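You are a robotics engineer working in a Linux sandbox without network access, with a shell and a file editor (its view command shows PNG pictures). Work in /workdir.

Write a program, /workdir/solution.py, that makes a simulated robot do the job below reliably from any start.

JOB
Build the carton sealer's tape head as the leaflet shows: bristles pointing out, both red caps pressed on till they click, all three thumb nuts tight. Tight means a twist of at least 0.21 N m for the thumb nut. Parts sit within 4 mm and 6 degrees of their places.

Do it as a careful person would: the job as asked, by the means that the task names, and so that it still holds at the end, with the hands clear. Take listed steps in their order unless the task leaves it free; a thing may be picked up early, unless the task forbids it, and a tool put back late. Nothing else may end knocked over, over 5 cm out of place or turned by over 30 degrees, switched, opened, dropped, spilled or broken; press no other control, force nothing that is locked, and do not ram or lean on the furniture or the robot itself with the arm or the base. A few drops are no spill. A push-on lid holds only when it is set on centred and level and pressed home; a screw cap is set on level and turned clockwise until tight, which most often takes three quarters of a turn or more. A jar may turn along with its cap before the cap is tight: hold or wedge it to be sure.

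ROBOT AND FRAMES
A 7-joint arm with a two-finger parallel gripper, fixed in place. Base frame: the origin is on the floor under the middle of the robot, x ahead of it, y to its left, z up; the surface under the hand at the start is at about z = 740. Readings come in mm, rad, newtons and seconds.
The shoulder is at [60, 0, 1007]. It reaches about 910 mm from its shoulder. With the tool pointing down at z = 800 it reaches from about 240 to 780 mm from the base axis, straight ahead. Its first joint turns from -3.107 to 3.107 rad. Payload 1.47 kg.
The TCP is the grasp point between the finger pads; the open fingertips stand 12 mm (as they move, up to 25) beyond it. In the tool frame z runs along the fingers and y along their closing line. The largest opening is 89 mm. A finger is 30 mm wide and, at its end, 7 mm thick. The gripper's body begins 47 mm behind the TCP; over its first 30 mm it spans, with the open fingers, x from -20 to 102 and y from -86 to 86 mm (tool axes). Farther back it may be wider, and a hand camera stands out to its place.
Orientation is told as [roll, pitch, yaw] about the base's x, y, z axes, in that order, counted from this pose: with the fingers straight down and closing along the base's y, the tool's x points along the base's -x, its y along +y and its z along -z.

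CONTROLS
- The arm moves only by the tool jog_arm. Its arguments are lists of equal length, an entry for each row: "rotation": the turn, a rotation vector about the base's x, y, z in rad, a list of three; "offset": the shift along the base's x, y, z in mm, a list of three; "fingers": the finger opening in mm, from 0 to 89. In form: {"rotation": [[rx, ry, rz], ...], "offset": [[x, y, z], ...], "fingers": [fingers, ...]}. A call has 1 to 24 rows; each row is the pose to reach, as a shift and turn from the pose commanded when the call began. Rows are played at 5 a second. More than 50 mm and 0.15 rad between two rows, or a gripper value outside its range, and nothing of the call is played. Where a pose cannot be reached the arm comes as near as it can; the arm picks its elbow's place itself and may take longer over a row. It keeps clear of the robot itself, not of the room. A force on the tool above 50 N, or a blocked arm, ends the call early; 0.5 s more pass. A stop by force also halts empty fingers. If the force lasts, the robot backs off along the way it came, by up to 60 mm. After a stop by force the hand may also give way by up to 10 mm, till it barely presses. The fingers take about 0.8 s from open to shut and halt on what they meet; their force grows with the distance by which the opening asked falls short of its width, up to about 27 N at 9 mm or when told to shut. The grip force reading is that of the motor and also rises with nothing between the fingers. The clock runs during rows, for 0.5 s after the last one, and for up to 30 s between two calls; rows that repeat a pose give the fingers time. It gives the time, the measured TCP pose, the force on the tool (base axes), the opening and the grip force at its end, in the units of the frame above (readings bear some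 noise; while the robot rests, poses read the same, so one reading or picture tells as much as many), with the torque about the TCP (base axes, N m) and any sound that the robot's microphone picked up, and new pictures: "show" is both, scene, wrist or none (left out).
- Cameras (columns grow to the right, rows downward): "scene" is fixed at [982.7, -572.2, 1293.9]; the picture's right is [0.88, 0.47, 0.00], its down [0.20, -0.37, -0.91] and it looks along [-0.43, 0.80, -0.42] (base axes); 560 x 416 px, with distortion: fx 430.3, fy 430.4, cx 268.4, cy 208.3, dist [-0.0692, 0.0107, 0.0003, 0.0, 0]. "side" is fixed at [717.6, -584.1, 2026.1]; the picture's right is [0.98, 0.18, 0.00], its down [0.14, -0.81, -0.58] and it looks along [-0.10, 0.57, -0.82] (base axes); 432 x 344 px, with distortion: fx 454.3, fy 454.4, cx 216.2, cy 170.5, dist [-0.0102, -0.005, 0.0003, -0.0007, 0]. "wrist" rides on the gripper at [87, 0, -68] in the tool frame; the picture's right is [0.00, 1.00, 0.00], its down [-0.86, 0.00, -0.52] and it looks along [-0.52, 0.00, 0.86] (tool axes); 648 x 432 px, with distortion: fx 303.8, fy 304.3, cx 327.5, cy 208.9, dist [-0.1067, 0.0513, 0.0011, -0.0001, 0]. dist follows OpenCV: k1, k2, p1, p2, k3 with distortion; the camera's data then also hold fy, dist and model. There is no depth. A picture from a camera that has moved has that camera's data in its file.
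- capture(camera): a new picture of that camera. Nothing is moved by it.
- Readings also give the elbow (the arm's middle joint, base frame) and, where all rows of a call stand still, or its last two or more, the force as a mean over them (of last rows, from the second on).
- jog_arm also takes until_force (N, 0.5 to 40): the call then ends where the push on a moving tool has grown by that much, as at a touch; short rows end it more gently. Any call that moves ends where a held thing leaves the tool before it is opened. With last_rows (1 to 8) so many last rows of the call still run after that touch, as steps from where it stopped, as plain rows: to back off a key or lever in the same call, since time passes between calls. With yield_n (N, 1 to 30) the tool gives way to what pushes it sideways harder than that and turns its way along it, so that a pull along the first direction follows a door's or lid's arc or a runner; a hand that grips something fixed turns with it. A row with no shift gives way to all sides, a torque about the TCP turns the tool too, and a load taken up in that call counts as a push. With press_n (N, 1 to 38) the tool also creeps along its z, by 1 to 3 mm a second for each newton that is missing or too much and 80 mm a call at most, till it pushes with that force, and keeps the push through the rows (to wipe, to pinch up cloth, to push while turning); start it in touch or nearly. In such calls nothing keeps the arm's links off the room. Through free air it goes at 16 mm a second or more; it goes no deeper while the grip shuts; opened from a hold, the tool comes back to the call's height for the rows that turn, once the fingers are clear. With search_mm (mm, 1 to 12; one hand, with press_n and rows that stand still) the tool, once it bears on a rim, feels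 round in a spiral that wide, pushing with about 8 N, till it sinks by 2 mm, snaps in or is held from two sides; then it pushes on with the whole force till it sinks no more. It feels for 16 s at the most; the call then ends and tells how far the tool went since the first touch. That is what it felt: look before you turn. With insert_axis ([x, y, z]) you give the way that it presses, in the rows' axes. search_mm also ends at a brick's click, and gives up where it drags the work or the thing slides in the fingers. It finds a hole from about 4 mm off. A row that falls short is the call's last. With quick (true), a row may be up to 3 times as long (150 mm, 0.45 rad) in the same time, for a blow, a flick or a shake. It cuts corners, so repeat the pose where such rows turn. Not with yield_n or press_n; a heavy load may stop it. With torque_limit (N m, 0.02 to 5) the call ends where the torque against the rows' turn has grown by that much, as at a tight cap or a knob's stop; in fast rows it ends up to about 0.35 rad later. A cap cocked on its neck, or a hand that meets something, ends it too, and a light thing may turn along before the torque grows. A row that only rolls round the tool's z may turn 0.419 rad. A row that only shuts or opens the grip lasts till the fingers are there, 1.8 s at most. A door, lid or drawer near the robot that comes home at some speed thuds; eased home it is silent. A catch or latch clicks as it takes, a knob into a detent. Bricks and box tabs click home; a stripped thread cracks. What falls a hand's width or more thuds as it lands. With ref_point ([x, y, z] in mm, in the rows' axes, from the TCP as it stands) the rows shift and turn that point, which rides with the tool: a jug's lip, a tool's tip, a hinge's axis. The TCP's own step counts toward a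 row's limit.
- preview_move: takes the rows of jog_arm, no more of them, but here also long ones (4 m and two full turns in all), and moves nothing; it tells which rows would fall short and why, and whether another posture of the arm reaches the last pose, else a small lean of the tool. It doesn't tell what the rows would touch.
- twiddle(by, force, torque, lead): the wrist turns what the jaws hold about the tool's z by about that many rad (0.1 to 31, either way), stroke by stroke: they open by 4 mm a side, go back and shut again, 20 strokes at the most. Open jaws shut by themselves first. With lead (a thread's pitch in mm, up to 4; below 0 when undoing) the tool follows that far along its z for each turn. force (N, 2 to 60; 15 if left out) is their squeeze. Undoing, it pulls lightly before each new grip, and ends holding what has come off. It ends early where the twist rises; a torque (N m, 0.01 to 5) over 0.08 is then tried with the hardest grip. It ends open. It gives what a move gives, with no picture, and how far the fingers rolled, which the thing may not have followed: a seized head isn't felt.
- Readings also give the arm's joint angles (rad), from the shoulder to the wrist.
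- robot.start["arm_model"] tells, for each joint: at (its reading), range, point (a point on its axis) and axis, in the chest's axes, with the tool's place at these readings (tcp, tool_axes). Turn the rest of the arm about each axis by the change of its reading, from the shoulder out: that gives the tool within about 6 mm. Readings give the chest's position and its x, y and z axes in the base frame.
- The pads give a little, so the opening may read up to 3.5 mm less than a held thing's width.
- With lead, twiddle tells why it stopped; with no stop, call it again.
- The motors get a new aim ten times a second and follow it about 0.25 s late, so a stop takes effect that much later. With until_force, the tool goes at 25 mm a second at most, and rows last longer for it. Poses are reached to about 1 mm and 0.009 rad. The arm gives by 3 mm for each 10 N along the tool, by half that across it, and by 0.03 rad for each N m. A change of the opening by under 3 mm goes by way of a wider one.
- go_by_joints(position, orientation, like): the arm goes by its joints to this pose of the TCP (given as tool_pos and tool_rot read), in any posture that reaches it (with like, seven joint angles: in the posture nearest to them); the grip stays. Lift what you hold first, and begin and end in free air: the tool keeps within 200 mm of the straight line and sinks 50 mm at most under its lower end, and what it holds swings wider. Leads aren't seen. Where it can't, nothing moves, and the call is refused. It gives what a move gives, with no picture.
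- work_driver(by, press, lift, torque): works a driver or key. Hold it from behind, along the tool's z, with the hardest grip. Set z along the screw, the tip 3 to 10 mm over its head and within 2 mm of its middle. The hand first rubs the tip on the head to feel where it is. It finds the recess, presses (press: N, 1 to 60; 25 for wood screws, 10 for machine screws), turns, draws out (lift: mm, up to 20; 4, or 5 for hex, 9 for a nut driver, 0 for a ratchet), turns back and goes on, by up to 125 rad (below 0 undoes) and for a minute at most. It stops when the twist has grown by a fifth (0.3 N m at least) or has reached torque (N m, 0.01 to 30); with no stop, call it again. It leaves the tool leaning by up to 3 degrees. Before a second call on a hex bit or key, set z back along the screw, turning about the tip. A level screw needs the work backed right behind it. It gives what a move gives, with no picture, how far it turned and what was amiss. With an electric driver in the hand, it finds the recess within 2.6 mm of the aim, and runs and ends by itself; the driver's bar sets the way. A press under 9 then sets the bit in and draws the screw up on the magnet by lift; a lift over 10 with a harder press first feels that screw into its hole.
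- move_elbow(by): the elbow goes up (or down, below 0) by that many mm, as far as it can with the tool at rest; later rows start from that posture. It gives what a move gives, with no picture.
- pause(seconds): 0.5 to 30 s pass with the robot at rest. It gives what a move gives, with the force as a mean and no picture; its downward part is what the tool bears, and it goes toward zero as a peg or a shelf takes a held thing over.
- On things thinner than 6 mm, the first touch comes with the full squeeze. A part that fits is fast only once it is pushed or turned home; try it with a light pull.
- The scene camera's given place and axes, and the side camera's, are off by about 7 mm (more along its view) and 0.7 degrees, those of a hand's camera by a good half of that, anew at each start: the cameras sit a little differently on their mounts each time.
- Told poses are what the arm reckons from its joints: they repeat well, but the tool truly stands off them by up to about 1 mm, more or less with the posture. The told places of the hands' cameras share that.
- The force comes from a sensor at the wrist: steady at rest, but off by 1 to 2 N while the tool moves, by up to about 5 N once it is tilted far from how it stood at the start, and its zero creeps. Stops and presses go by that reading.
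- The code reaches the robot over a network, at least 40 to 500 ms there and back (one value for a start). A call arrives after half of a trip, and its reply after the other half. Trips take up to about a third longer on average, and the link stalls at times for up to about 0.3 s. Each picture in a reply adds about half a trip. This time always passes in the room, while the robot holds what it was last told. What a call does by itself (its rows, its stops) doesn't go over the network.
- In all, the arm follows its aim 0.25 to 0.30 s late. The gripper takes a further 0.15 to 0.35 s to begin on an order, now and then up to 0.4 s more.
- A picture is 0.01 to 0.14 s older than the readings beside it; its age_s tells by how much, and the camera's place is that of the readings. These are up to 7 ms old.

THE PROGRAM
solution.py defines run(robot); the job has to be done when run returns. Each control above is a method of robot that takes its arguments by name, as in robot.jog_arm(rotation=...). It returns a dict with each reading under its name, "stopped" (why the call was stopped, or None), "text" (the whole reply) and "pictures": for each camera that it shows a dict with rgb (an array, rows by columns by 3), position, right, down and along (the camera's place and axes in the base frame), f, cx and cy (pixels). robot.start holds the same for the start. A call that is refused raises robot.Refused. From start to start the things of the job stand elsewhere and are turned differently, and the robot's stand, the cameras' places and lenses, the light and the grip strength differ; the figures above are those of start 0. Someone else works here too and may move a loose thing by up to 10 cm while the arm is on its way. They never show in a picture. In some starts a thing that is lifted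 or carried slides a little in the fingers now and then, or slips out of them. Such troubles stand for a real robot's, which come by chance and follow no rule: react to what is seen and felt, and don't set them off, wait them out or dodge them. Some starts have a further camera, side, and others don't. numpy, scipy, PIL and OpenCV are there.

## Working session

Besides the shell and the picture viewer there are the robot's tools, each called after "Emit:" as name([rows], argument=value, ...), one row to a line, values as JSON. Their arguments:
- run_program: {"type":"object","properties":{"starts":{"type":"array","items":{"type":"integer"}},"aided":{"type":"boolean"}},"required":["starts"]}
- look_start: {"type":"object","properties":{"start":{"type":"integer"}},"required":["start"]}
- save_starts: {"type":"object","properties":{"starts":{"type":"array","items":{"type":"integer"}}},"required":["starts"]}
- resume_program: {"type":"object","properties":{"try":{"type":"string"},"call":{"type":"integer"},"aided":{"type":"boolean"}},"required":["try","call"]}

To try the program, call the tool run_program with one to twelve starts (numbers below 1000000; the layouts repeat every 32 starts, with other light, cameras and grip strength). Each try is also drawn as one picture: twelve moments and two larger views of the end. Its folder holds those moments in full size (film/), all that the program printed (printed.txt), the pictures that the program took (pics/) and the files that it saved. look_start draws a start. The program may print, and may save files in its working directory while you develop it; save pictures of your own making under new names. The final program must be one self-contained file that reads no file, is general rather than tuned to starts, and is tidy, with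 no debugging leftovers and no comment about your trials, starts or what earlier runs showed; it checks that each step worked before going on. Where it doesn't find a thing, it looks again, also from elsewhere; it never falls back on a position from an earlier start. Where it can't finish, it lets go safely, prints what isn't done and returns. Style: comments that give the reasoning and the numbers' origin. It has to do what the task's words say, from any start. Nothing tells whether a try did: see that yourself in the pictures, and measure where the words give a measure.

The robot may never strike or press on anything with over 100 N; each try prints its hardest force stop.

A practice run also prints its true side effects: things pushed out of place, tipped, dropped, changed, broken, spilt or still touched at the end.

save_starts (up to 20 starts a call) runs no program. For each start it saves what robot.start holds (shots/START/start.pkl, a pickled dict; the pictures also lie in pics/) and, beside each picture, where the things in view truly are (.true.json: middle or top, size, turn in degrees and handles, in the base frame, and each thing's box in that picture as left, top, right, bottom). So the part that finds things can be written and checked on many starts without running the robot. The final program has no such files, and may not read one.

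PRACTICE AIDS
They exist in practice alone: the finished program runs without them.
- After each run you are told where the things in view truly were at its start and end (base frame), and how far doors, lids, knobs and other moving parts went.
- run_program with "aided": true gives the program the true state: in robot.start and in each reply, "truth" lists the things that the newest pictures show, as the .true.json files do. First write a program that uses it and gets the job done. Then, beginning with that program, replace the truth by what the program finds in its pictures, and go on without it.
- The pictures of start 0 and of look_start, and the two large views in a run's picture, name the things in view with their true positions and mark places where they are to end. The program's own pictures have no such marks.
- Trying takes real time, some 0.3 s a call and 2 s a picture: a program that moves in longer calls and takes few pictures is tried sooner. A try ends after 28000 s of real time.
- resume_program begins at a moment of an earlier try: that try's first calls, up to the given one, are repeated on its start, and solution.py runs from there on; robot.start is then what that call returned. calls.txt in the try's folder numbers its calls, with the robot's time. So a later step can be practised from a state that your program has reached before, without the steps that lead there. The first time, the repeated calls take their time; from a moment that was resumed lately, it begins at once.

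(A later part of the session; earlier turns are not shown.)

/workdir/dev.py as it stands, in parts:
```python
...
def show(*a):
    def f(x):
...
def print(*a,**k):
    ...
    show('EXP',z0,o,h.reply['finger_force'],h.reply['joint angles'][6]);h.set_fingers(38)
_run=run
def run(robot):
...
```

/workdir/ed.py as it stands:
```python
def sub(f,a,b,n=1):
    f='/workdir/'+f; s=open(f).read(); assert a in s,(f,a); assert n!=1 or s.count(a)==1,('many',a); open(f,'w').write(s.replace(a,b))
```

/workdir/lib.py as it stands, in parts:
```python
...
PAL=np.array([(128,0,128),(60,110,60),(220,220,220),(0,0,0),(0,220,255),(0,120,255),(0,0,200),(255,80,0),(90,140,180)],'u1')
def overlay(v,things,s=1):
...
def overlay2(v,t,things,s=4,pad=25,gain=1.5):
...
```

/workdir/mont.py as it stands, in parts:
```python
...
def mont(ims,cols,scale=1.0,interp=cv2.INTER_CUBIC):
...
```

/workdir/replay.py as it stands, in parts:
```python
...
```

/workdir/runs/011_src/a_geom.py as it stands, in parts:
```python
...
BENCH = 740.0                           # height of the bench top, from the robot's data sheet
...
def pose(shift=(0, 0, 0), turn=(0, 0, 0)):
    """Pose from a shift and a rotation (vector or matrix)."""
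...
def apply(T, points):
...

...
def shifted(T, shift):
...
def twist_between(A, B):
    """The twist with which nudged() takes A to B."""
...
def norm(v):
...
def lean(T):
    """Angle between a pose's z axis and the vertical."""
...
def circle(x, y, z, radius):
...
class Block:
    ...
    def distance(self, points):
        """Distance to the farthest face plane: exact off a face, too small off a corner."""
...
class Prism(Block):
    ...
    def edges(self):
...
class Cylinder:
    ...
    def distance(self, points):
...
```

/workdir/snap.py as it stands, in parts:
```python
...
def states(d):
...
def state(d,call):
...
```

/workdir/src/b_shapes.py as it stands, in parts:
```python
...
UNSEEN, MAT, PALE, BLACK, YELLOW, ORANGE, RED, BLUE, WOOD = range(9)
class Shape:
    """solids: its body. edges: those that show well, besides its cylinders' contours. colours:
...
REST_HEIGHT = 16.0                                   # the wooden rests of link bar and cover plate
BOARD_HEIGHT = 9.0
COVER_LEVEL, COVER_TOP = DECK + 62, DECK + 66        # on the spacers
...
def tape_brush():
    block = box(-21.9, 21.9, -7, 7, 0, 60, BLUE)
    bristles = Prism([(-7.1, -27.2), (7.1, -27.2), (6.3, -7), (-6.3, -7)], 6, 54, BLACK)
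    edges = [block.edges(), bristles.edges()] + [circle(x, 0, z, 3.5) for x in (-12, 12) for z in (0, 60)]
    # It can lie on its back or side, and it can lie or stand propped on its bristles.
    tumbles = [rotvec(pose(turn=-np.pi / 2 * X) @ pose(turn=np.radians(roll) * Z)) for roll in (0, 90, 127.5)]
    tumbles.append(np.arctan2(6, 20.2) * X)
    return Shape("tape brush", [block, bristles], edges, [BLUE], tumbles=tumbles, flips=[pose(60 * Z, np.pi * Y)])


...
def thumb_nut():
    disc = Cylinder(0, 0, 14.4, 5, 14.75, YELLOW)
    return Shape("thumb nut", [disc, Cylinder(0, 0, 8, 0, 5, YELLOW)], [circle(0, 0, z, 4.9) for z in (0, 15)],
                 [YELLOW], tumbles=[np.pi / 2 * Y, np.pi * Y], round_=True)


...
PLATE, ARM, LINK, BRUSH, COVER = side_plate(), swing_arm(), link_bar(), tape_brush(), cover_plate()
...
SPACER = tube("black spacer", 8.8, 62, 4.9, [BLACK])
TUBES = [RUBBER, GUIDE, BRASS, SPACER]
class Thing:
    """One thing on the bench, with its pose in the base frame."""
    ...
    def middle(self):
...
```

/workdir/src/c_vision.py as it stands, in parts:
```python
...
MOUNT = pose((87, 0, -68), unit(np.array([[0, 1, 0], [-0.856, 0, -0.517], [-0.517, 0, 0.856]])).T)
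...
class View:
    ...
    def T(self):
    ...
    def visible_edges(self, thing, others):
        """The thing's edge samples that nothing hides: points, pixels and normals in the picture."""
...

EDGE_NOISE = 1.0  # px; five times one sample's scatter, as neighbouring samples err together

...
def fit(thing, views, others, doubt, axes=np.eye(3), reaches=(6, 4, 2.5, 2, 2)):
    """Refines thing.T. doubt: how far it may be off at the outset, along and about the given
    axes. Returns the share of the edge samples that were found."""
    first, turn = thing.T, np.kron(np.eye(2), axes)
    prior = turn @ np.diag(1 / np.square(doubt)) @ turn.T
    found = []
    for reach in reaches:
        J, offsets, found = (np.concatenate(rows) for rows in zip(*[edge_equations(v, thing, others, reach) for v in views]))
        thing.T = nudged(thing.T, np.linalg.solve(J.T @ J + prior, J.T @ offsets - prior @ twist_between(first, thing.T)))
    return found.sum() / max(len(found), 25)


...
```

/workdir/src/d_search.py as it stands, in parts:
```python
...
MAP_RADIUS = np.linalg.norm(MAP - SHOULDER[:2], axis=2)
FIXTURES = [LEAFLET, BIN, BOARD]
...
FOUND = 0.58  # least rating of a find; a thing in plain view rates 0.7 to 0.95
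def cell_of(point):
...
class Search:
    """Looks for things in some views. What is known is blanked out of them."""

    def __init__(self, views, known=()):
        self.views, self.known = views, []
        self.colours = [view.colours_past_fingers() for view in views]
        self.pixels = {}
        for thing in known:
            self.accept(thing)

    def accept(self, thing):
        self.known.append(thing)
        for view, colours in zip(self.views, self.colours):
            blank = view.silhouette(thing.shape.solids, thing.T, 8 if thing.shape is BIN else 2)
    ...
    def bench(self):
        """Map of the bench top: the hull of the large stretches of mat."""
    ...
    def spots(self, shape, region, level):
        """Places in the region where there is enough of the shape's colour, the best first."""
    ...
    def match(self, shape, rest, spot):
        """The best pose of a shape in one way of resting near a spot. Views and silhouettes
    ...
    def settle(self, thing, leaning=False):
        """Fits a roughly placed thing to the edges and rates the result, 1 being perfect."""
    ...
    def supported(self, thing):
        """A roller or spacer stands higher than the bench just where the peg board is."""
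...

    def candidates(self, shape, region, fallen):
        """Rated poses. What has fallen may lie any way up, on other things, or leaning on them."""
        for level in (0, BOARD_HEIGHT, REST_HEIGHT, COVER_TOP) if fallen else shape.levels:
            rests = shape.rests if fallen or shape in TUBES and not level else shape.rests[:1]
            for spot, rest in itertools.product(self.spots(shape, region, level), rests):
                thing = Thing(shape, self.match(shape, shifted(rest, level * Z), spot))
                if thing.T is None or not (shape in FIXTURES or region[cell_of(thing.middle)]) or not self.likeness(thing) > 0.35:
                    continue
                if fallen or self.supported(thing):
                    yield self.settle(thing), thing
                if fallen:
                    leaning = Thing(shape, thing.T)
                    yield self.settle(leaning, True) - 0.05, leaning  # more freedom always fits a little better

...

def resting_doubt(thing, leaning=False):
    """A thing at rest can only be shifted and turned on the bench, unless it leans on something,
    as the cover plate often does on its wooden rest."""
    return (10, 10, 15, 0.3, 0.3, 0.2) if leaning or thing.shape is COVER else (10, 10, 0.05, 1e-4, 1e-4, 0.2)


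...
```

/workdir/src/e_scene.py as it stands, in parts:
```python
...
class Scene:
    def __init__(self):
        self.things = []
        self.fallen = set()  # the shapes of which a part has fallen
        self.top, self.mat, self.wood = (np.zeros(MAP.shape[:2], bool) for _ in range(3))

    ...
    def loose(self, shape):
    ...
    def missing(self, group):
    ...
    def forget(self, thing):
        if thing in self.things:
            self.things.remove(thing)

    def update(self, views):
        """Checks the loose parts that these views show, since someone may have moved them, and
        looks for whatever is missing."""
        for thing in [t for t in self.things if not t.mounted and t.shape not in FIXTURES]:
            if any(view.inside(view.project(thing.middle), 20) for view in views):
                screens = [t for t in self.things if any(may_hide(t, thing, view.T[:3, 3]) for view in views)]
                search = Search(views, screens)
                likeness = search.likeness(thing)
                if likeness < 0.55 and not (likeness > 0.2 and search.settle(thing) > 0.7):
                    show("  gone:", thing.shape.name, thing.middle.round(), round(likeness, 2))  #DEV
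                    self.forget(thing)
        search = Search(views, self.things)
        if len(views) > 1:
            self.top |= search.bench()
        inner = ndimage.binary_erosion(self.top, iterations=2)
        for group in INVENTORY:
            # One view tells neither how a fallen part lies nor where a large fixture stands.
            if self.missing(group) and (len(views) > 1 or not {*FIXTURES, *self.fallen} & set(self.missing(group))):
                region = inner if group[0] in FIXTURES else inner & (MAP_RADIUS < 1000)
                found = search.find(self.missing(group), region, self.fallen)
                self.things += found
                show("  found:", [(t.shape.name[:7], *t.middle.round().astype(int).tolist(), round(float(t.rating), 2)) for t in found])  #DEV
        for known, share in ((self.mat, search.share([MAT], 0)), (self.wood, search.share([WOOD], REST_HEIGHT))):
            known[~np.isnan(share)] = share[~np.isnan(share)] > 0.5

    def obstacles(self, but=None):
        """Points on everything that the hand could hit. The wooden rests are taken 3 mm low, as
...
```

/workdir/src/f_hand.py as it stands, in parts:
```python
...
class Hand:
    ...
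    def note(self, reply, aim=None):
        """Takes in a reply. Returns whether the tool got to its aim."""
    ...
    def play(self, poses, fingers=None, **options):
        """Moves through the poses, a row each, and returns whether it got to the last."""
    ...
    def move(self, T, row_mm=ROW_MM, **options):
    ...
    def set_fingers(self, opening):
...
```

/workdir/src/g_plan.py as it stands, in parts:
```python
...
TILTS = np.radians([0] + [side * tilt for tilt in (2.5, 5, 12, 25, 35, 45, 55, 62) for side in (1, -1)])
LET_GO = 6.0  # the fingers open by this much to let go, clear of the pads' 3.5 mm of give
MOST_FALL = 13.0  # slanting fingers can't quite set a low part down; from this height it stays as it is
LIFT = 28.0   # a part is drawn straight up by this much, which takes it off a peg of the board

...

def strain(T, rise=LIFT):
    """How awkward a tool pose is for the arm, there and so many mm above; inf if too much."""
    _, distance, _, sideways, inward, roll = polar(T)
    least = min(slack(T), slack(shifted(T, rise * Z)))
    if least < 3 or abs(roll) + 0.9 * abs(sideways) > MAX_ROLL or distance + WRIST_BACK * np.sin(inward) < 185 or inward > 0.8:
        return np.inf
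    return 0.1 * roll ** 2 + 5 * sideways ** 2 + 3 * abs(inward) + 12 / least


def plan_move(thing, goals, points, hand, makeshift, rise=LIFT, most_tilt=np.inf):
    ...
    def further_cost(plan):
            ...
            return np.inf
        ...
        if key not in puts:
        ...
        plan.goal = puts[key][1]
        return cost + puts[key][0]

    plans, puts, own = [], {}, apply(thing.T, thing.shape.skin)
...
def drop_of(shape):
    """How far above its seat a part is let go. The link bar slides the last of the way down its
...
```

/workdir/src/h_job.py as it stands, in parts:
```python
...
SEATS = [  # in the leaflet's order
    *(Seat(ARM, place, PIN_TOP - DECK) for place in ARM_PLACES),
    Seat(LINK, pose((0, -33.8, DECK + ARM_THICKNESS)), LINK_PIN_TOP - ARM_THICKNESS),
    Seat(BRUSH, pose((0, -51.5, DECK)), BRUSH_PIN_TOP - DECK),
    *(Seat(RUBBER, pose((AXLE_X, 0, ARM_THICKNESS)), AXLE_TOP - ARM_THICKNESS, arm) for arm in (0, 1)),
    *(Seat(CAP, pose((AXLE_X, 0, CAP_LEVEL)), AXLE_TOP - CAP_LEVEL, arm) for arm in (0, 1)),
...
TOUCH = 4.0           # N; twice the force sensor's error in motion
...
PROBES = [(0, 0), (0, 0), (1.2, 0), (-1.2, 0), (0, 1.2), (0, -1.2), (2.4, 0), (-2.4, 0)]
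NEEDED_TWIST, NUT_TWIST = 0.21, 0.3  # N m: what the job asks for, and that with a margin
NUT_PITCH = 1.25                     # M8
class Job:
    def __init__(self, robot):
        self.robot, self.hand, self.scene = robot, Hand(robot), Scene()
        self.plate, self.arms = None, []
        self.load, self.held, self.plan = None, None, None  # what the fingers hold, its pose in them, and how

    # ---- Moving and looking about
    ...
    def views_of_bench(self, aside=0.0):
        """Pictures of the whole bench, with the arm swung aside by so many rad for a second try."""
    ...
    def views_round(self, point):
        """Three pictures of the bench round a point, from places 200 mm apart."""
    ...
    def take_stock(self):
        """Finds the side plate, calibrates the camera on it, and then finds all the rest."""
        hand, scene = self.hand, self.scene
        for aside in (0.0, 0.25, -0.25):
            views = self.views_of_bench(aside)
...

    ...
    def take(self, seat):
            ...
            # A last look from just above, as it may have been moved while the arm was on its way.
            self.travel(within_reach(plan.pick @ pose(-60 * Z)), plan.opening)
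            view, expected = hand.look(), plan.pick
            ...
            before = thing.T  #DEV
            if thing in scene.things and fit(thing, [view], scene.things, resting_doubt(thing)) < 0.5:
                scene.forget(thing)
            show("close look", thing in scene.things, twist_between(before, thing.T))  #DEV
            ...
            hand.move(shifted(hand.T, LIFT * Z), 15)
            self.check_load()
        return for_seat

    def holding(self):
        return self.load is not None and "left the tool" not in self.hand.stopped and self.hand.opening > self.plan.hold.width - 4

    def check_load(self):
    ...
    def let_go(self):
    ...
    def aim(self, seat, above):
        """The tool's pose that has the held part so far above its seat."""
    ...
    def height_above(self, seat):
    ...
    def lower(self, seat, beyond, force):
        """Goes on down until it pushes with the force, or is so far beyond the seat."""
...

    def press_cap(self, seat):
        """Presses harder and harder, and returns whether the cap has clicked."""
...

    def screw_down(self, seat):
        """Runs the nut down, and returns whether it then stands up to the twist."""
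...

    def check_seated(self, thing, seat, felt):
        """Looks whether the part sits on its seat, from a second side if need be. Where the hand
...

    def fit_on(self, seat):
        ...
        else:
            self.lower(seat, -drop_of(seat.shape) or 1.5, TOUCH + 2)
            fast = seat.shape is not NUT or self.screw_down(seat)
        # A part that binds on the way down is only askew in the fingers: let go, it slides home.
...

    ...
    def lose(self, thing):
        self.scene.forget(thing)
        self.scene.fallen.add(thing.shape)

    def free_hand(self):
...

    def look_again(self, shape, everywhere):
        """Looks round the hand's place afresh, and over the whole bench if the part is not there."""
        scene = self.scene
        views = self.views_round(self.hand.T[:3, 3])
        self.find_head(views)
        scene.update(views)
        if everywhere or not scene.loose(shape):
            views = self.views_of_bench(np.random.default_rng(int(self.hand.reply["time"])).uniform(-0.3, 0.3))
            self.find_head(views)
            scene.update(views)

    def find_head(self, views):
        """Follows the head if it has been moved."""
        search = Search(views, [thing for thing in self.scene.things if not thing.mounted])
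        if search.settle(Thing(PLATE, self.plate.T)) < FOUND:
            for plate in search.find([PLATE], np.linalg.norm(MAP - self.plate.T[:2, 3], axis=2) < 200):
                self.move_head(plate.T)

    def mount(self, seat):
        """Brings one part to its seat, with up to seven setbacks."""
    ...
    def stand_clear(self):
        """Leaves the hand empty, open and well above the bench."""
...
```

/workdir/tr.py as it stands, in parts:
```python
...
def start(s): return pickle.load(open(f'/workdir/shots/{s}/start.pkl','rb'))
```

```bash
cd /workdir && export OMP_NUM_THREADS=1 OPENBLAS_NUM_THREADS=1
python3 - <<'E'
from ed import sub
sub('src/g_plan.py','''        return cost + puts[key][0]
''','''        return cost + puts[key][0] + sum(2 * screened(thing, plan.pick @ pose(-back * Z), points) for back in (0, LAST_LOOK))
''')
sub('src/g_plan.py','''def strain(T''','''def screened(thing, T, points):
    """Whether any of the points stands between the thing and the camera of a tool at T."""
    sight = apply(T, MOUNT[:3, 3]) - thing.middle
    along = np.clip((points - thing.middle) @ sight / (sight @ sight), 0.1, 1)
    return bool((np.linalg.norm(points - thing.middle - along[:, None] * sight, axis=1) < 8).any())


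def strain(T''')
sub('src/g_plan.py','''LET_GO = 6.0  # the''','''LAST_LOOK = 60.0  # the hand stops this far short of a part for a picture
LET_GO = 6.0      # the''')
sub('src/g_plan.py','''LIFT = 28.0   # a part''','''LIFT = 28.0       # a part''')
sub('src/h_job.py','pose(-60 * Z)','pose(-LAST_LOOK * Z)',0)
sub('src/h_job.py','''            if thing in scene.things and fit(thing, [view], scene.things, resting_doubt(thing)) < 0.5:
''','''            in_view = thing in scene.things and len(view.visible_edges(thing, scene.things)[0]) >= FEW_EDGES
            if in_view and fit(thing, [view], scene.things, resting_doubt(thing)) < 0.5:
''')
sub('src/c_vision.py','max(len(found), 25)','max(len(found), FEW_EDGES)')
sub('src/c_vision.py','''EDGE_NOISE = 1.0 ''','''FEW_EDGES = 25    # fewer samples than this can fit by chance
EDGE_NOISE = 1.0 ''')
sub('src/c_vision.py','''    found = []
    for reach in reaches:''','''    found = np.zeros(0)
    for reach in reaches if views else ():''')
E
grep -h -E 'gone' runs/011_start*/log.txt | head -20;  grep -c gone runs/011_start*/log.txt | tr '\n' ' '
cat > /tmp/t.py <<'E'
import sys;sys.path.insert(0,'/workdir')
from snap import *
j,V=state('runs/011_start26',112);v=V[112]
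O=[overlay(v,j.scene.things),PAL[v.colours]]
print([k for k in states('runs/011_start4') if k>72])
j,V=state('runs/011_start4',77)
for k in (77,80): v=V[k];O+=[overlay(v,j.scene.things)]
cv2.imwrite('v/a.png',mont(O,2))
E
python3 /tmp/t.py
```

```text
104   gone: orange roller [356.0 647.0 765.0] 0.00
256   gone: thumb nut [656.0 274.0 747.0] 0.34
112   gone: link bar [355.0 -100.0 759.0] 0.41
 77   gone: tape brush [316.0 -640.0 770.0] 0.01
runs/011_start0/log.txt:0 runs/011_start1/log.txt:1 runs/011_start12/log.txt:0 runs/011_start13/log.txt:1 runs/011_start14/log.txt:0 runs/011_start16/log.txt:0 runs/011_start19/log.txt:0 runs/011_start23/log.txt:0 runs/011_start26/log.txt:1 runs/011_start30/log.txt:0 runs/011_start4/log.txt:1 runs/011_start5/log.txt:0 [75, 77, 80, 82, 84]
```

View /workdir/v/a.png

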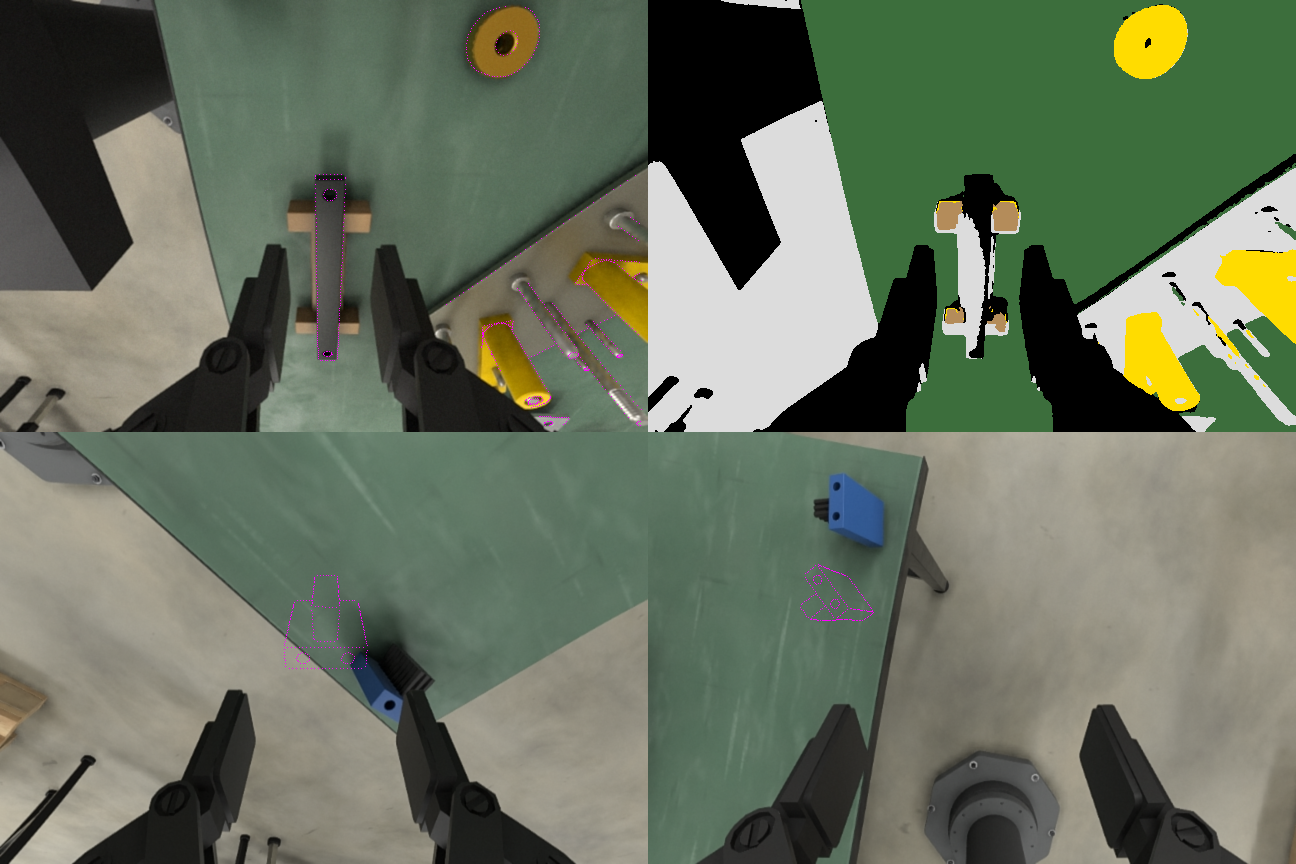

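```bash
cd /workdir && cat runs/01[01]_start*/log.txt | grep twiddle | sed 's/.*\] [0-9.None-]* //' | sort | uniq -c; for s in 1 5 12 13 16 19 23 30; do awk '/== thumb/{f=1;printf " |"} f&&/ down /{printf " %s:",$3} f&&/twiddle/{printf " %s(%d)",$5,$9} f&&/seated/{printf " s%s %s",$4,$7}' runs/011_start$s/log.txt; echo; done; grep -h EXP runs/011_start*/log.txt
```

```text
     73 
      1 the grip shut on nothing
     30 the twist at the wrist rose to the torque asked for
 | 8.73: 5.7(18) 4.2(15) 3.3(3) s0.90 0.6 | 8.99: 5.0(17) 2.5(15) 2.2(4) s0.92 0.3 | 8.23: 3.9(18) 1.0(15) -0.5(3) s0.88 -0.2
 | 8.62: 4.2(19) 2.0(15) 1.7(4) s0.91 -0.3 | 8.81: 4.2(18) 1.0(15) -0.1(4) s0.88 0.3 | 8.91: 4.8(19) 2.6(15) 2.3(4) s0.95 0.5
 | 8.51: 4.6(17) 1.5(15) 0.7(6) s0.88 -0.4 | 8.25: 4.1(18) 0.8(15) 0.2(4) s0.97 -0.2 | down: 8.60: 4.6(19) 0.3(15) -0.5(3) s0.98 -0.1
 | 9.13: 5.5(19) 3.0(15) 1.2(3) s0.91 0.3 | 8.78: 5.1(18) 2.4(15) 2.6(4) s0.89 0.2 | 9.37: 5.9(19) 2.7(15) 2.1(3) s0.92 0.4
 | 8.12: 3.2(19) 0.0(15) 0.0(2) s0.92 0.2 | 7.85: 5.3(18) 3.1(15) 1.9(3) s0.90 -0.2 | 8.25: 3.8(18) 1.1(15) 0.9(4) s0.96 0.4
 | 8.45: 4.8(19) 1.8(15) 1.1(3) s0.86 0.1 | 8.01: 4.9(18) 2.6(15) 2.4(3) s0.96 0.1 | 8.72: 4.3(18) 1.1(15) 0.2(4) s0.95 0.6
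 | 8.34: 1.6(12) -4.1(15) -4.3(9) s0.89 -0.2 | 8.80: 3.4(19) -0.7(15) -2.1(2) s0.97 0.1 | down: 8.92: 5.0(10) -0.1(14) -3.4(12) s0.92 0.1
 | 8.13: 4.4(19) 2.3(15) 1.7(3) s0.93 -0.1 | 9.07: 6.6(17) 4.2(15) 3.8(4) s0.91 -0.0 | 8.83: 4.5(19) 1.6(15) 1.2(3) s0.93 0.3
325 EXP -0.01 [0.32, 0.34, 0.3, 0.29, 0.25, 0.24, 0.21, 0.13, 0.14, 0.11] 27.50 0.65
292 EXP 0.00 [0.25, 0.25, 0.25, 0.22, 0.18, 0.18, 0.13, 0.12, 0.08, 0.08] 23.00 1.08
355 EXP 0.00 [0.37, 0.34, 0.29, 0.29, 0.26, 0.25, 0.22, 0.18, 0.15, 0.09] 27.90 0.38
296 EXP -0.03 [0.35, 0.43, 0.37, 0.34, 0.32, 0.29, 0.28, 0.18, 0.21, 0.13] 27.80 1.63
307 EXP 0.01 [0.28, 0.4, 0.39, 0.34, 0.29, 0.28, 0.24, 0.24, 0.21, 0.16] 28.20 2.14
285 EXP 0.00 [0.32, 0.3, 0.29, 0.22, 0.22, 0.2, 0.19, 0.18, 0.1, 0.11] 25.10 0.33
300 EXP 0.01 [0.33, 0.33, 0.28, 0.27, 0.23, 0.19, 0.2, 0.15, 0.13, 0.08] 27.80 -0.06
316 EXP 0.02 [0.3, 0.25, 0.24, 0.2, 0.22, 0.16, 0.14, 0.06, 0.08, 0.01] 27.50 0.62
326 EXP 0.00 [0.35, 0.26, 0.27, 0.23, 0.22, 0.19, 0.15, 0.12, 0.1, 0.04] 25.50 1.92
```

```bash
cd /workdir && export OMP_NUM_THREADS=1 OPENBLAS_NUM_THREADS=1; python3 - <<'E'
from ed import sub
s=open('/workdir/src/h_job.py').read()
a=s.index('    def screw_down(');b=s.index('    def check_seated(')
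s=s[:a]+'''    def twist_held(self):
        """Grips the nut and rolls on in small steps. Returns the most twist that it stood up to."""
        hand, twist = self.hand, 0.0
        idle, opening = hand.reply["wrist_torque"][2], hand.fingers
        hand.set_fingers(0)
        for _ in range(6):
            hand.play([hand.T @ pose(turn=turn * Z) for turn in (0.02, 0.04)])
            twist = max(twist, hand.reply["wrist_torque"][2] - idle)
            if twist > NEEDED_TWIST + 0.03:
                break
        hand.set_fingers(opening)
        return twist

    def screw_down(self, seat):
        """Runs the nut down, and returns whether it then stands up to the twist."""
        hand, height, stops = self.hand, self.height_above(seat), 0
        for _ in range(6):  # a call makes two or three turns, and the nut needs six
            hand.note(self.robot.twiddle(by=31, lead=NUT_PITCH, torque=NUT_TWIST))
            hand.fingers = self.plan.hold.width + 8
            show("twiddle", twist_between(self.aim(seat, 0), hand.T), hand.reply.get("fingers rolled"), hand.stopped)  #DEV
            height = max(0.0, height - NUT_PITCH * hand.reply.get("fingers rolled", 0.0) / (2 * np.pi))
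            down, stops = hand.stopped or not height, stops + ("torque asked" in hand.stopped)
            hand.move(self.aim(seat, height), 3)  # the strokes leave the tool a mm or two off
            # The fingers can ride over the knurl at a twist below that which the strokes have reached.
            if down and (twist := max(self.twist_held(), NUT_TWIST * (stops > 1))) > NEEDED_TWIST + 0.01:
                print(f"thumb nut: stands up to {twist:.2f} N m")
                return True
        return False

'''+s[b:]
open('/workdir/src/h_job.py','w').write(s)
sub('src/h_job.py','''    def press_cap(self''','''    def slide_home(self, seat):
        """Lowers the part to its seat. A stud has a shoulder below its thread, 13 mm down. A bore
        that comes to stand on that is tried a little to each side."""
        hand, entered = self.hand, self.hand.T
        for probe in PROBES[2:6] + [None]:
            self.lower(seat, -drop_of(seat.shape) or 1.5, TOUCH + 2)
            if not probe or seat.shape not in (SPACER, COVER) or not 11 < seat.entry - self.height_above(seat) < 16:
                return
            hand.move(shifted(entered, np.r_[0.8 * entered[:2, :2] @ probe, hand.T[2, 3] + 2 - entered[2, 3]]))

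    def press_cap(self''')
sub('src/h_job.py','''            self.lower(seat, -drop_of(seat.shape) or 1.5, TOUCH + 2)
            fast =''','''            self.slide_home(seat)
            fast =''')
sub('src/h_job.py','''        self.check_load()
        self.let_go()
''','''        self.check_load()
        thing = self.load
        self.let_go()
        thing.T = shifted(thing.T, -height_of(thing) * Z)
''')
sub('src/h_job.py','''        self.scene.forget(thing)
        self.scene.fallen.add(thing.shape)''','''        self.scene.forget(thing)
        self.scene.fallen.add(thing.shape)
        self.scene.last_seen[thing.shape] = self.hand.T[:3, 3]''')
s=open('/workdir/src/h_job.py').read()
a=s.index('    def look_again(');b=s.index('    def find_head(')
s=s[:a]+'''    def look_again(self, shape, everywhere):
        """Looks afresh round the place of the trouble, and over the whole bench if the part is not
        there. A part that is nowhere to be found standing may have been knocked over."""
        scene, here = self.scene, self.hand.T[:3, 3]
        views = self.views_round(here if scene.loose(shape) else scene.last_seen.get(shape, here))
        self.find_head(views)
        scene.update(views)
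        if everywhere or not scene.loose(shape):
            views += self.views_of_bench(next(self.asides))
            self.find_head(views)
            scene.update(views)
        if not scene.loose(shape) and shape not in scene.fallen:
            scene.fallen.add(shape)
            scene.update(views)

'''+s[b:]
open('/workdir/src/h_job.py','w').write(s)
sub('src/h_job.py','''        self.plate, self.arms = None, []
''','''        self.plate, self.arms = None, []
        self.asides = itertools.cycle((0.0, 0.25, -0.25, 0.12, -0.12))  # rad: each survey sees the bench from other places
''')
sub('src/h_job.py','for aside in (0.0, 0.25, -0.25):','for aside in itertools.islice(self.asides, 4):')
sub('src/e_scene.py','''        self.top, self.mat''','''        self.last_seen = {}  # for a shape: where a part of it went missing
        self.top, self.mat''')
sub('src/e_scene.py','''            self.things.remove(thing)
''','''            self.things.remove(thing)
            self.last_seen[thing.shape] = thing.middle
''')
sub('src/e_scene.py','''                search = Search(views, screens)
                likeness = search.likeness(thing)
                if likeness < 0.55 and not (likeness > 0.2 and search.settle(thing) > 0.7):
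''','''                likeness = Search(views, screens).likeness(thing)
                # Glare can take a part's colour, but not its edges.
                if likeness < 0.55 and not (likeness > 0.1 and fit(thing, views, self.things, resting_doubt(thing)) > 0.7):
''')
sub('src/e_scene.py','''                region = inner if group[0] in FIXTURES else inner & (MAP_RADIUS < 1000)
                found = search.find(self.missing(group), region, self.fallen)
''','''                region = ndimage.binary_dilation(self.top, iterations=3) if self.fallen & set(self.missing(group)) else inner
                found = search.find(self.missing(group), region if group[0] in FIXTURES else region & (MAP_RADIUS < 1000))
''')
sub('src/e_scene.py','''        search = Search(views, self.things)
''','''        search = Search(views, self.things, self.fallen, self.obstacles())
''')
sub('src/d_search.py','''    """Looks for things in some views. What is known is blanked out of them."""

    def __init__(self, views, known=()):
        self.views, self.known = views, []
''','''    """Looks for things in some views. What is known is blanked out of them. fallen: the shapes
    that may lie any way up. props: points on all that these may lie on or lean against."""

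    def __init__(self, views, known=(), fallen=(), props=None):
        self.views, self.known, self.fallen, self.props = views, [], fallen, props
''')
s=open('/workdir/src/d_search.py').read()
a=s.index('    def candidates(');b=s.index('def resting_doubt(')
s=s[:a]+'''    def propped(self, thing):
        """A fallen part that isn't flat on the bench has to touch something else."""
        props = apply(inv(thing.T), self.props)
        return height_of(thing) > -2 and min(solid.distance(props).min() for solid in thing.shape.solids) < 5

    def candidates(self, shape, region):
        """Rated poses."""
        fallen = shape in self.fallen
        for level in (0, BOARD_HEIGHT, REST_HEIGHT + 2, COVER_TOP) if fallen else shape.levels:
            rests = shape.rests if fallen or shape in TUBES and not level else shape.rests[:1]
            for spot, rest in itertools.product(self.spots(shape, region, level), rests):
                thing = Thing(shape, self.match(shape, shifted(rest, level * Z), spot))
                if thing.T is None or not (shape in FIXTURES or region[cell_of(thing.middle)]) or not self.likeness(thing) > 0.35:
                    continue
                if level == 0 if fallen else self.supported(thing):
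                    yield self.settle(thing), thing
                if fallen:
                    leaning = Thing(shape, thing.T)
                    rating = self.settle(leaning, True) - 0.03  # more freedom always fits a little better
                    if self.propped(leaning):
                        yield rating, leaning

    def find(self, wanted, region):
        """Finds up to one thing for each shape in the list. Each round of finds is blanked out,
        so that fainter spots get their turn."""
        rated = [pair for shape in dict.fromkeys(wanted) for pair in self.candidates(shape, region)]
        found, wanted = [], list(wanted)
        for rating, thing in sorted((pair for pair in rated if pair[0] > FOUND), key=lambda pair: -pair[0]):
            clash = pierces if thing.shape in self.fallen else collide
            if thing.shape in wanted and self.likeness(thing) > 0.3 and not any(clash(thing, t) for t in self.known):
                thing.rating = rating  #DEV
                wanted.remove(thing.shape)
                found.append(thing)
                self.accept(thing)
        self.rated = rated  #DEV
        return found + self.find(wanted, region) if found and wanted else found


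def height_of(thing):
    """How far a thing's lowest point is above the bench."""
    return apply(thing.T, np.vstack([thing.shape.hull, thing.shape.edges[:, :3]]))[:, 2].min() - BENCH


'''+s[b:]
open('/workdir/src/d_search.py','w').write(s)
sub('src/b_shapes.py','''    disc = Cylinder(0, 0, 14.4, 5, 14.75, YELLOW)
    return Shape("thumb nut", [disc, Cylinder(0, 0, 8, 0, 5, YELLOW)], [circle(0, 0, z, 4.9) for z in (0, 15)],
                 [YELLOW], tumbles''','''    disc, boss = Cylinder(0, 0, 14.4, 5, 14.75, YELLOW), Cylinder(0, 0, 7.6, 0, 5, YELLOW)
    return Shape("thumb nut", [disc, boss], [circle(0, 0, z, 4.9) for z in (0, 15)],
                 [YELLOW], tumbles''')
sub('src/e_scene.py',"*t.middle.round().astype(int).tolist(), round","*t.middle.round().astype(int).tolist(), round(lean(t.T), 2), round")
s=open('dev.py').read();a=s.index('_NE=[0]');b=s.index('_run=run');open('dev.py','w').write(s[:a]+s[b:])
E
cat > /tmp/t.py <<'E'
import sys;sys.path.insert(0,'/workdir')
from snap import *
O=[]
j,V=state('runs/011_start14',314);vs=[V[k] for k in (310,312,314)];t0=time.time();j.scene.update(vs);print(time.time()-t0)
t=j.scene.things[-1]
for k in (314,316,319): v=V[k];print(fit(t,[v],j.scene.things,resting_doubt(t)));O.append(cv2.resize(overlay2(v,t,j.scene.things,pad=12),(400,400)))
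j,V=state('runs/011_start4',84);vs=[V[k] for k in (80,82,84)];j.scene.update(vs);j.scene.fallen.add(BRUSH);t0=time.time();j.scene.update(vs);print(time.time()-t0)
t=j.scene.things[-1]
for v in vs: O.append(cv2.resize(overlay2(v,t,j.scene.things,pad=12),(400,400)))
j,V=state('runs/011_start26',112);j.scene.update([V[112]])
cv2.imwrite('v/a.png',mont(O,3))
E
python3 /tmp/t.py
```

```text
  0   found: [('thumb n', 489, 544, 747, 3.14, 0.89)]
6.008790493011475
0.7862595419847328
0.7703703703703704
0.872
  0   found: []
  0   found: [('tape br', 317, -720, 768, 0.29, 0.77)]
29.10846209526062
```

View /workdir/v/a.png

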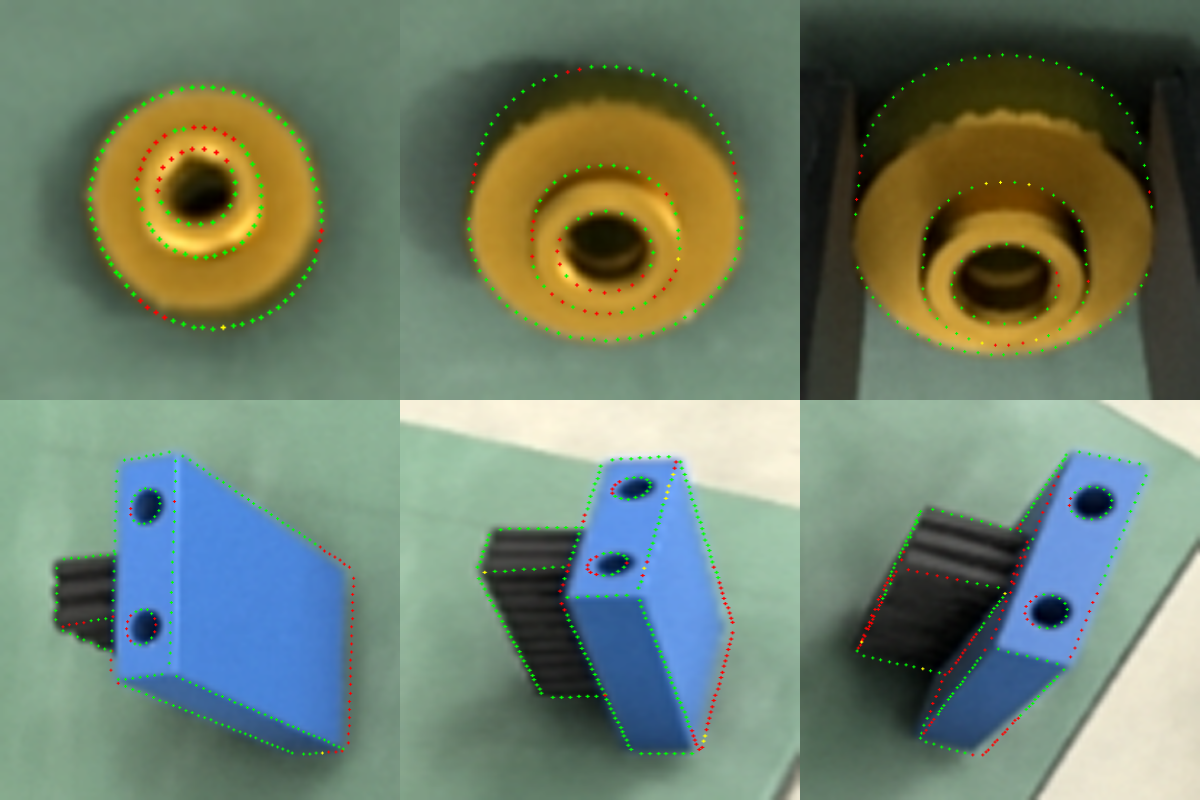

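```bash
cd /workdir && export OMP_NUM_THREADS=1 OPENBLAS_NUM_THREADS=1; cat > /tmp/t.py <<'E'
import sys;sys.path.insert(0,'/workdir')
from snap import *
j,V=state('runs/011_start4',84);vs=[V[k] for k in (80,82,84)];j.scene.fallen.add(BRUSH)
s=Search(vs,j.scene.things,j.scene.fallen,j.scene.obstacles());t=s.find([BRUSH],ndimage.binary_dilation(j.scene.top,iterations=3))[0]
print([(round(r,2),round(lean(u.T),2),round(height_of(u),1)) for r,u in sorted(s.rated,key=lambda p:-p[0])[:5]])
print(s.settle(t,True),lean(t.T),height_of(t))
E
python3 /tmp/t.py; timeout 400 python3 t_fall.py 1 36
```

```text
[(np.float64(0.77), 0.29, np.float64(-0.0)), (np.float64(0.77), 0.29, np.float64(-0.0)), (np.float64(0.75), 0.29, np.float64(-0.0)), (np.float64(0.53), 0.0, np.float64(-0.0)), (np.float64(0.52), 0.0, np.float64(-0.0))]
nan 0.2398108306960251 -0.6275944946054324
1 170 red cap 2 r710 g92 42s L(t62/28 w18 a-11 d5.0 f8) U(t62/28 w18 a-11 d5.0 f9)
12 201 brass roller 1 r603 g0 33s L(t2/2 w25 a-1 d11.0 f0)
4 38 swing arm 2 r714 g73 7s U(t55/36 w22 a-11 d11.4 f0)
5 293 cover plate 0 r694 g0 3s
0 66 link bar 0 r391 g68 1s
14 82 tape brush 3 r543 g0 34s L(t25/12 w60 a-3 d5.0 f0) U(t25/65 w14 a3 d12.0 f0)
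19 114 orange roller 1 r794 g106 1s
12 259 cover plate 0 r658 g0 9s
4 53 swing arm 2 r665 g7 29s L(t2/2 w22 a1 d9.6 f0) U(t55/36 w22 a-11 d11.4 f0)
4 51 swing arm 1 r711 g0 18s L(t0/0 w22 a-0 d10.2 f0) U(t62/29 w22 a-11 d12.0 f0)
13 307 cover plate 0 r561 g86 6s
23 84 tape brush 2 r697 g0 0s
19 296 thumb nut 0 r510 g95 1s
16 38 swing arm 1 r493 g1 33s tape brushU(t0/0 w44 a0 d10.0 f0) U(t45/46 w22 a-11 d10.0 f0)
30 212 black spacer 1 r523 g37 0s
5 358 thumb nut 0 r475 g1 18s U(t25/25 w29 a-8 d3.5 f0)
4 51 swing arm 1 r732 g9 5s FAIL
13 162 red cap 0 r441 g0 14s U(t62/62 w18 a-11 d5.0 f0)
1 186 white roller 0 r742 g23 3s
19 84 tape brush 1 r519 g0 7s U(t45/45 w44 a-11 d4.0 f0)
19 163 white roller 1 r631 g33 1s
26 163 orange roller 0 r580 g0 13s
23 313 thumb nut 0 r654 g35 2s
```

```bash
cd /workdir && export OMP_NUM_THREADS=1 OPENBLAS_NUM_THREADS=1; python3 - <<'E'
from ed import sub
sub('src/b_shapes.py','tumbles.append(np.arctan2(6, 20.2) * X)','tumbles.append(0.24 * X)')
sub('src/d_search.py','''        """A fallen part that isn't flat on the bench has to touch something else."""
        props = apply(inv(thing.T), self.props)
        return height_of(thing) > -2 and min(solid.distance(props).min() for solid in thing.shape.solids) < 5
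''','''        """A fallen part has to rest on the bench or on something else."""
        height, props = height_of(thing), apply(inv(thing.T), self.props)
        return abs(height) < 2 or height > 0 and min(solid.distance(props).min() for solid in thing.shape.solids) < 5
''')
E
cat > chaos.py <<'E'
# practice only: lets parts fall on the way, to exercise the recovery
CHAOS = dict(p=0.55, only=None, nuts=1)
def run(robot):
    job = Job(robot); hand = job.hand
    rng = np.random.default_rng(int(abs(sum(robot.start['tool_pos'])) * 10) + int(robot.start['pictures']['wrist']['rgb'][::50, ::50].sum()))
    armed = [False]; play = hand.play; nuts = [0]; screw = job.screw_down
    def chaos_play(poses, fingers=None, **o):
        if armed[0] and job.load and fingers and len(poses) > 6:
            armed[0] = False; k = int(rng.integers(1, len(poses) - 2)); w = job.plan.hold.width + 6
            show('CHAOS', k, len(poses))
            play(poses[:k + 4], ([0] * k + [w] * 4)[:len(poses)]); play([hand.T] * 2, [w, w]); play([hand.T], [0])
            hand.stopped = 'CHAOS the held thing left the tool'
            return False
        return play(poses, fingers, **o)
    hand.play = chaos_play
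    def screw_down(seat):
        nuts[0] += 1
        if nuts[0] <= CHAOS['nuts']: return screw(seat)
        job.check_seated = lambda *a: None
        return True
    job.screw_down = screw_down
    job.take_stock()
    for seat in SEATS:
        show("==", seat.shape.name, round(job.hand.reply["time"]))
        armed[0] = rng.random() < (CHAOS['p'] if not CHAOS['only'] else CHAOS['only'].get(seat.shape, 0))
        try: job.mount(seat)
        except Trouble as t:
            print('GAVE UP', t)
            if seat.shape in (ARM, COVER): break
    job.stand_clear()
E
python3 build.py chaos.py; timeout 500 python3 t_plan.py 26 13
```

```text
1771 lines
26 64 caps/nuts r [517, 583, 408, 502, 488] ['orange+1/0']
13 70 caps/nuts r [506, 506, 615, 615, 557] ['tape+0/25', 'white+1/0', 'black+0/12', 'cover+1/0', 'thumb+1/0', 'thumb+1/0']
```

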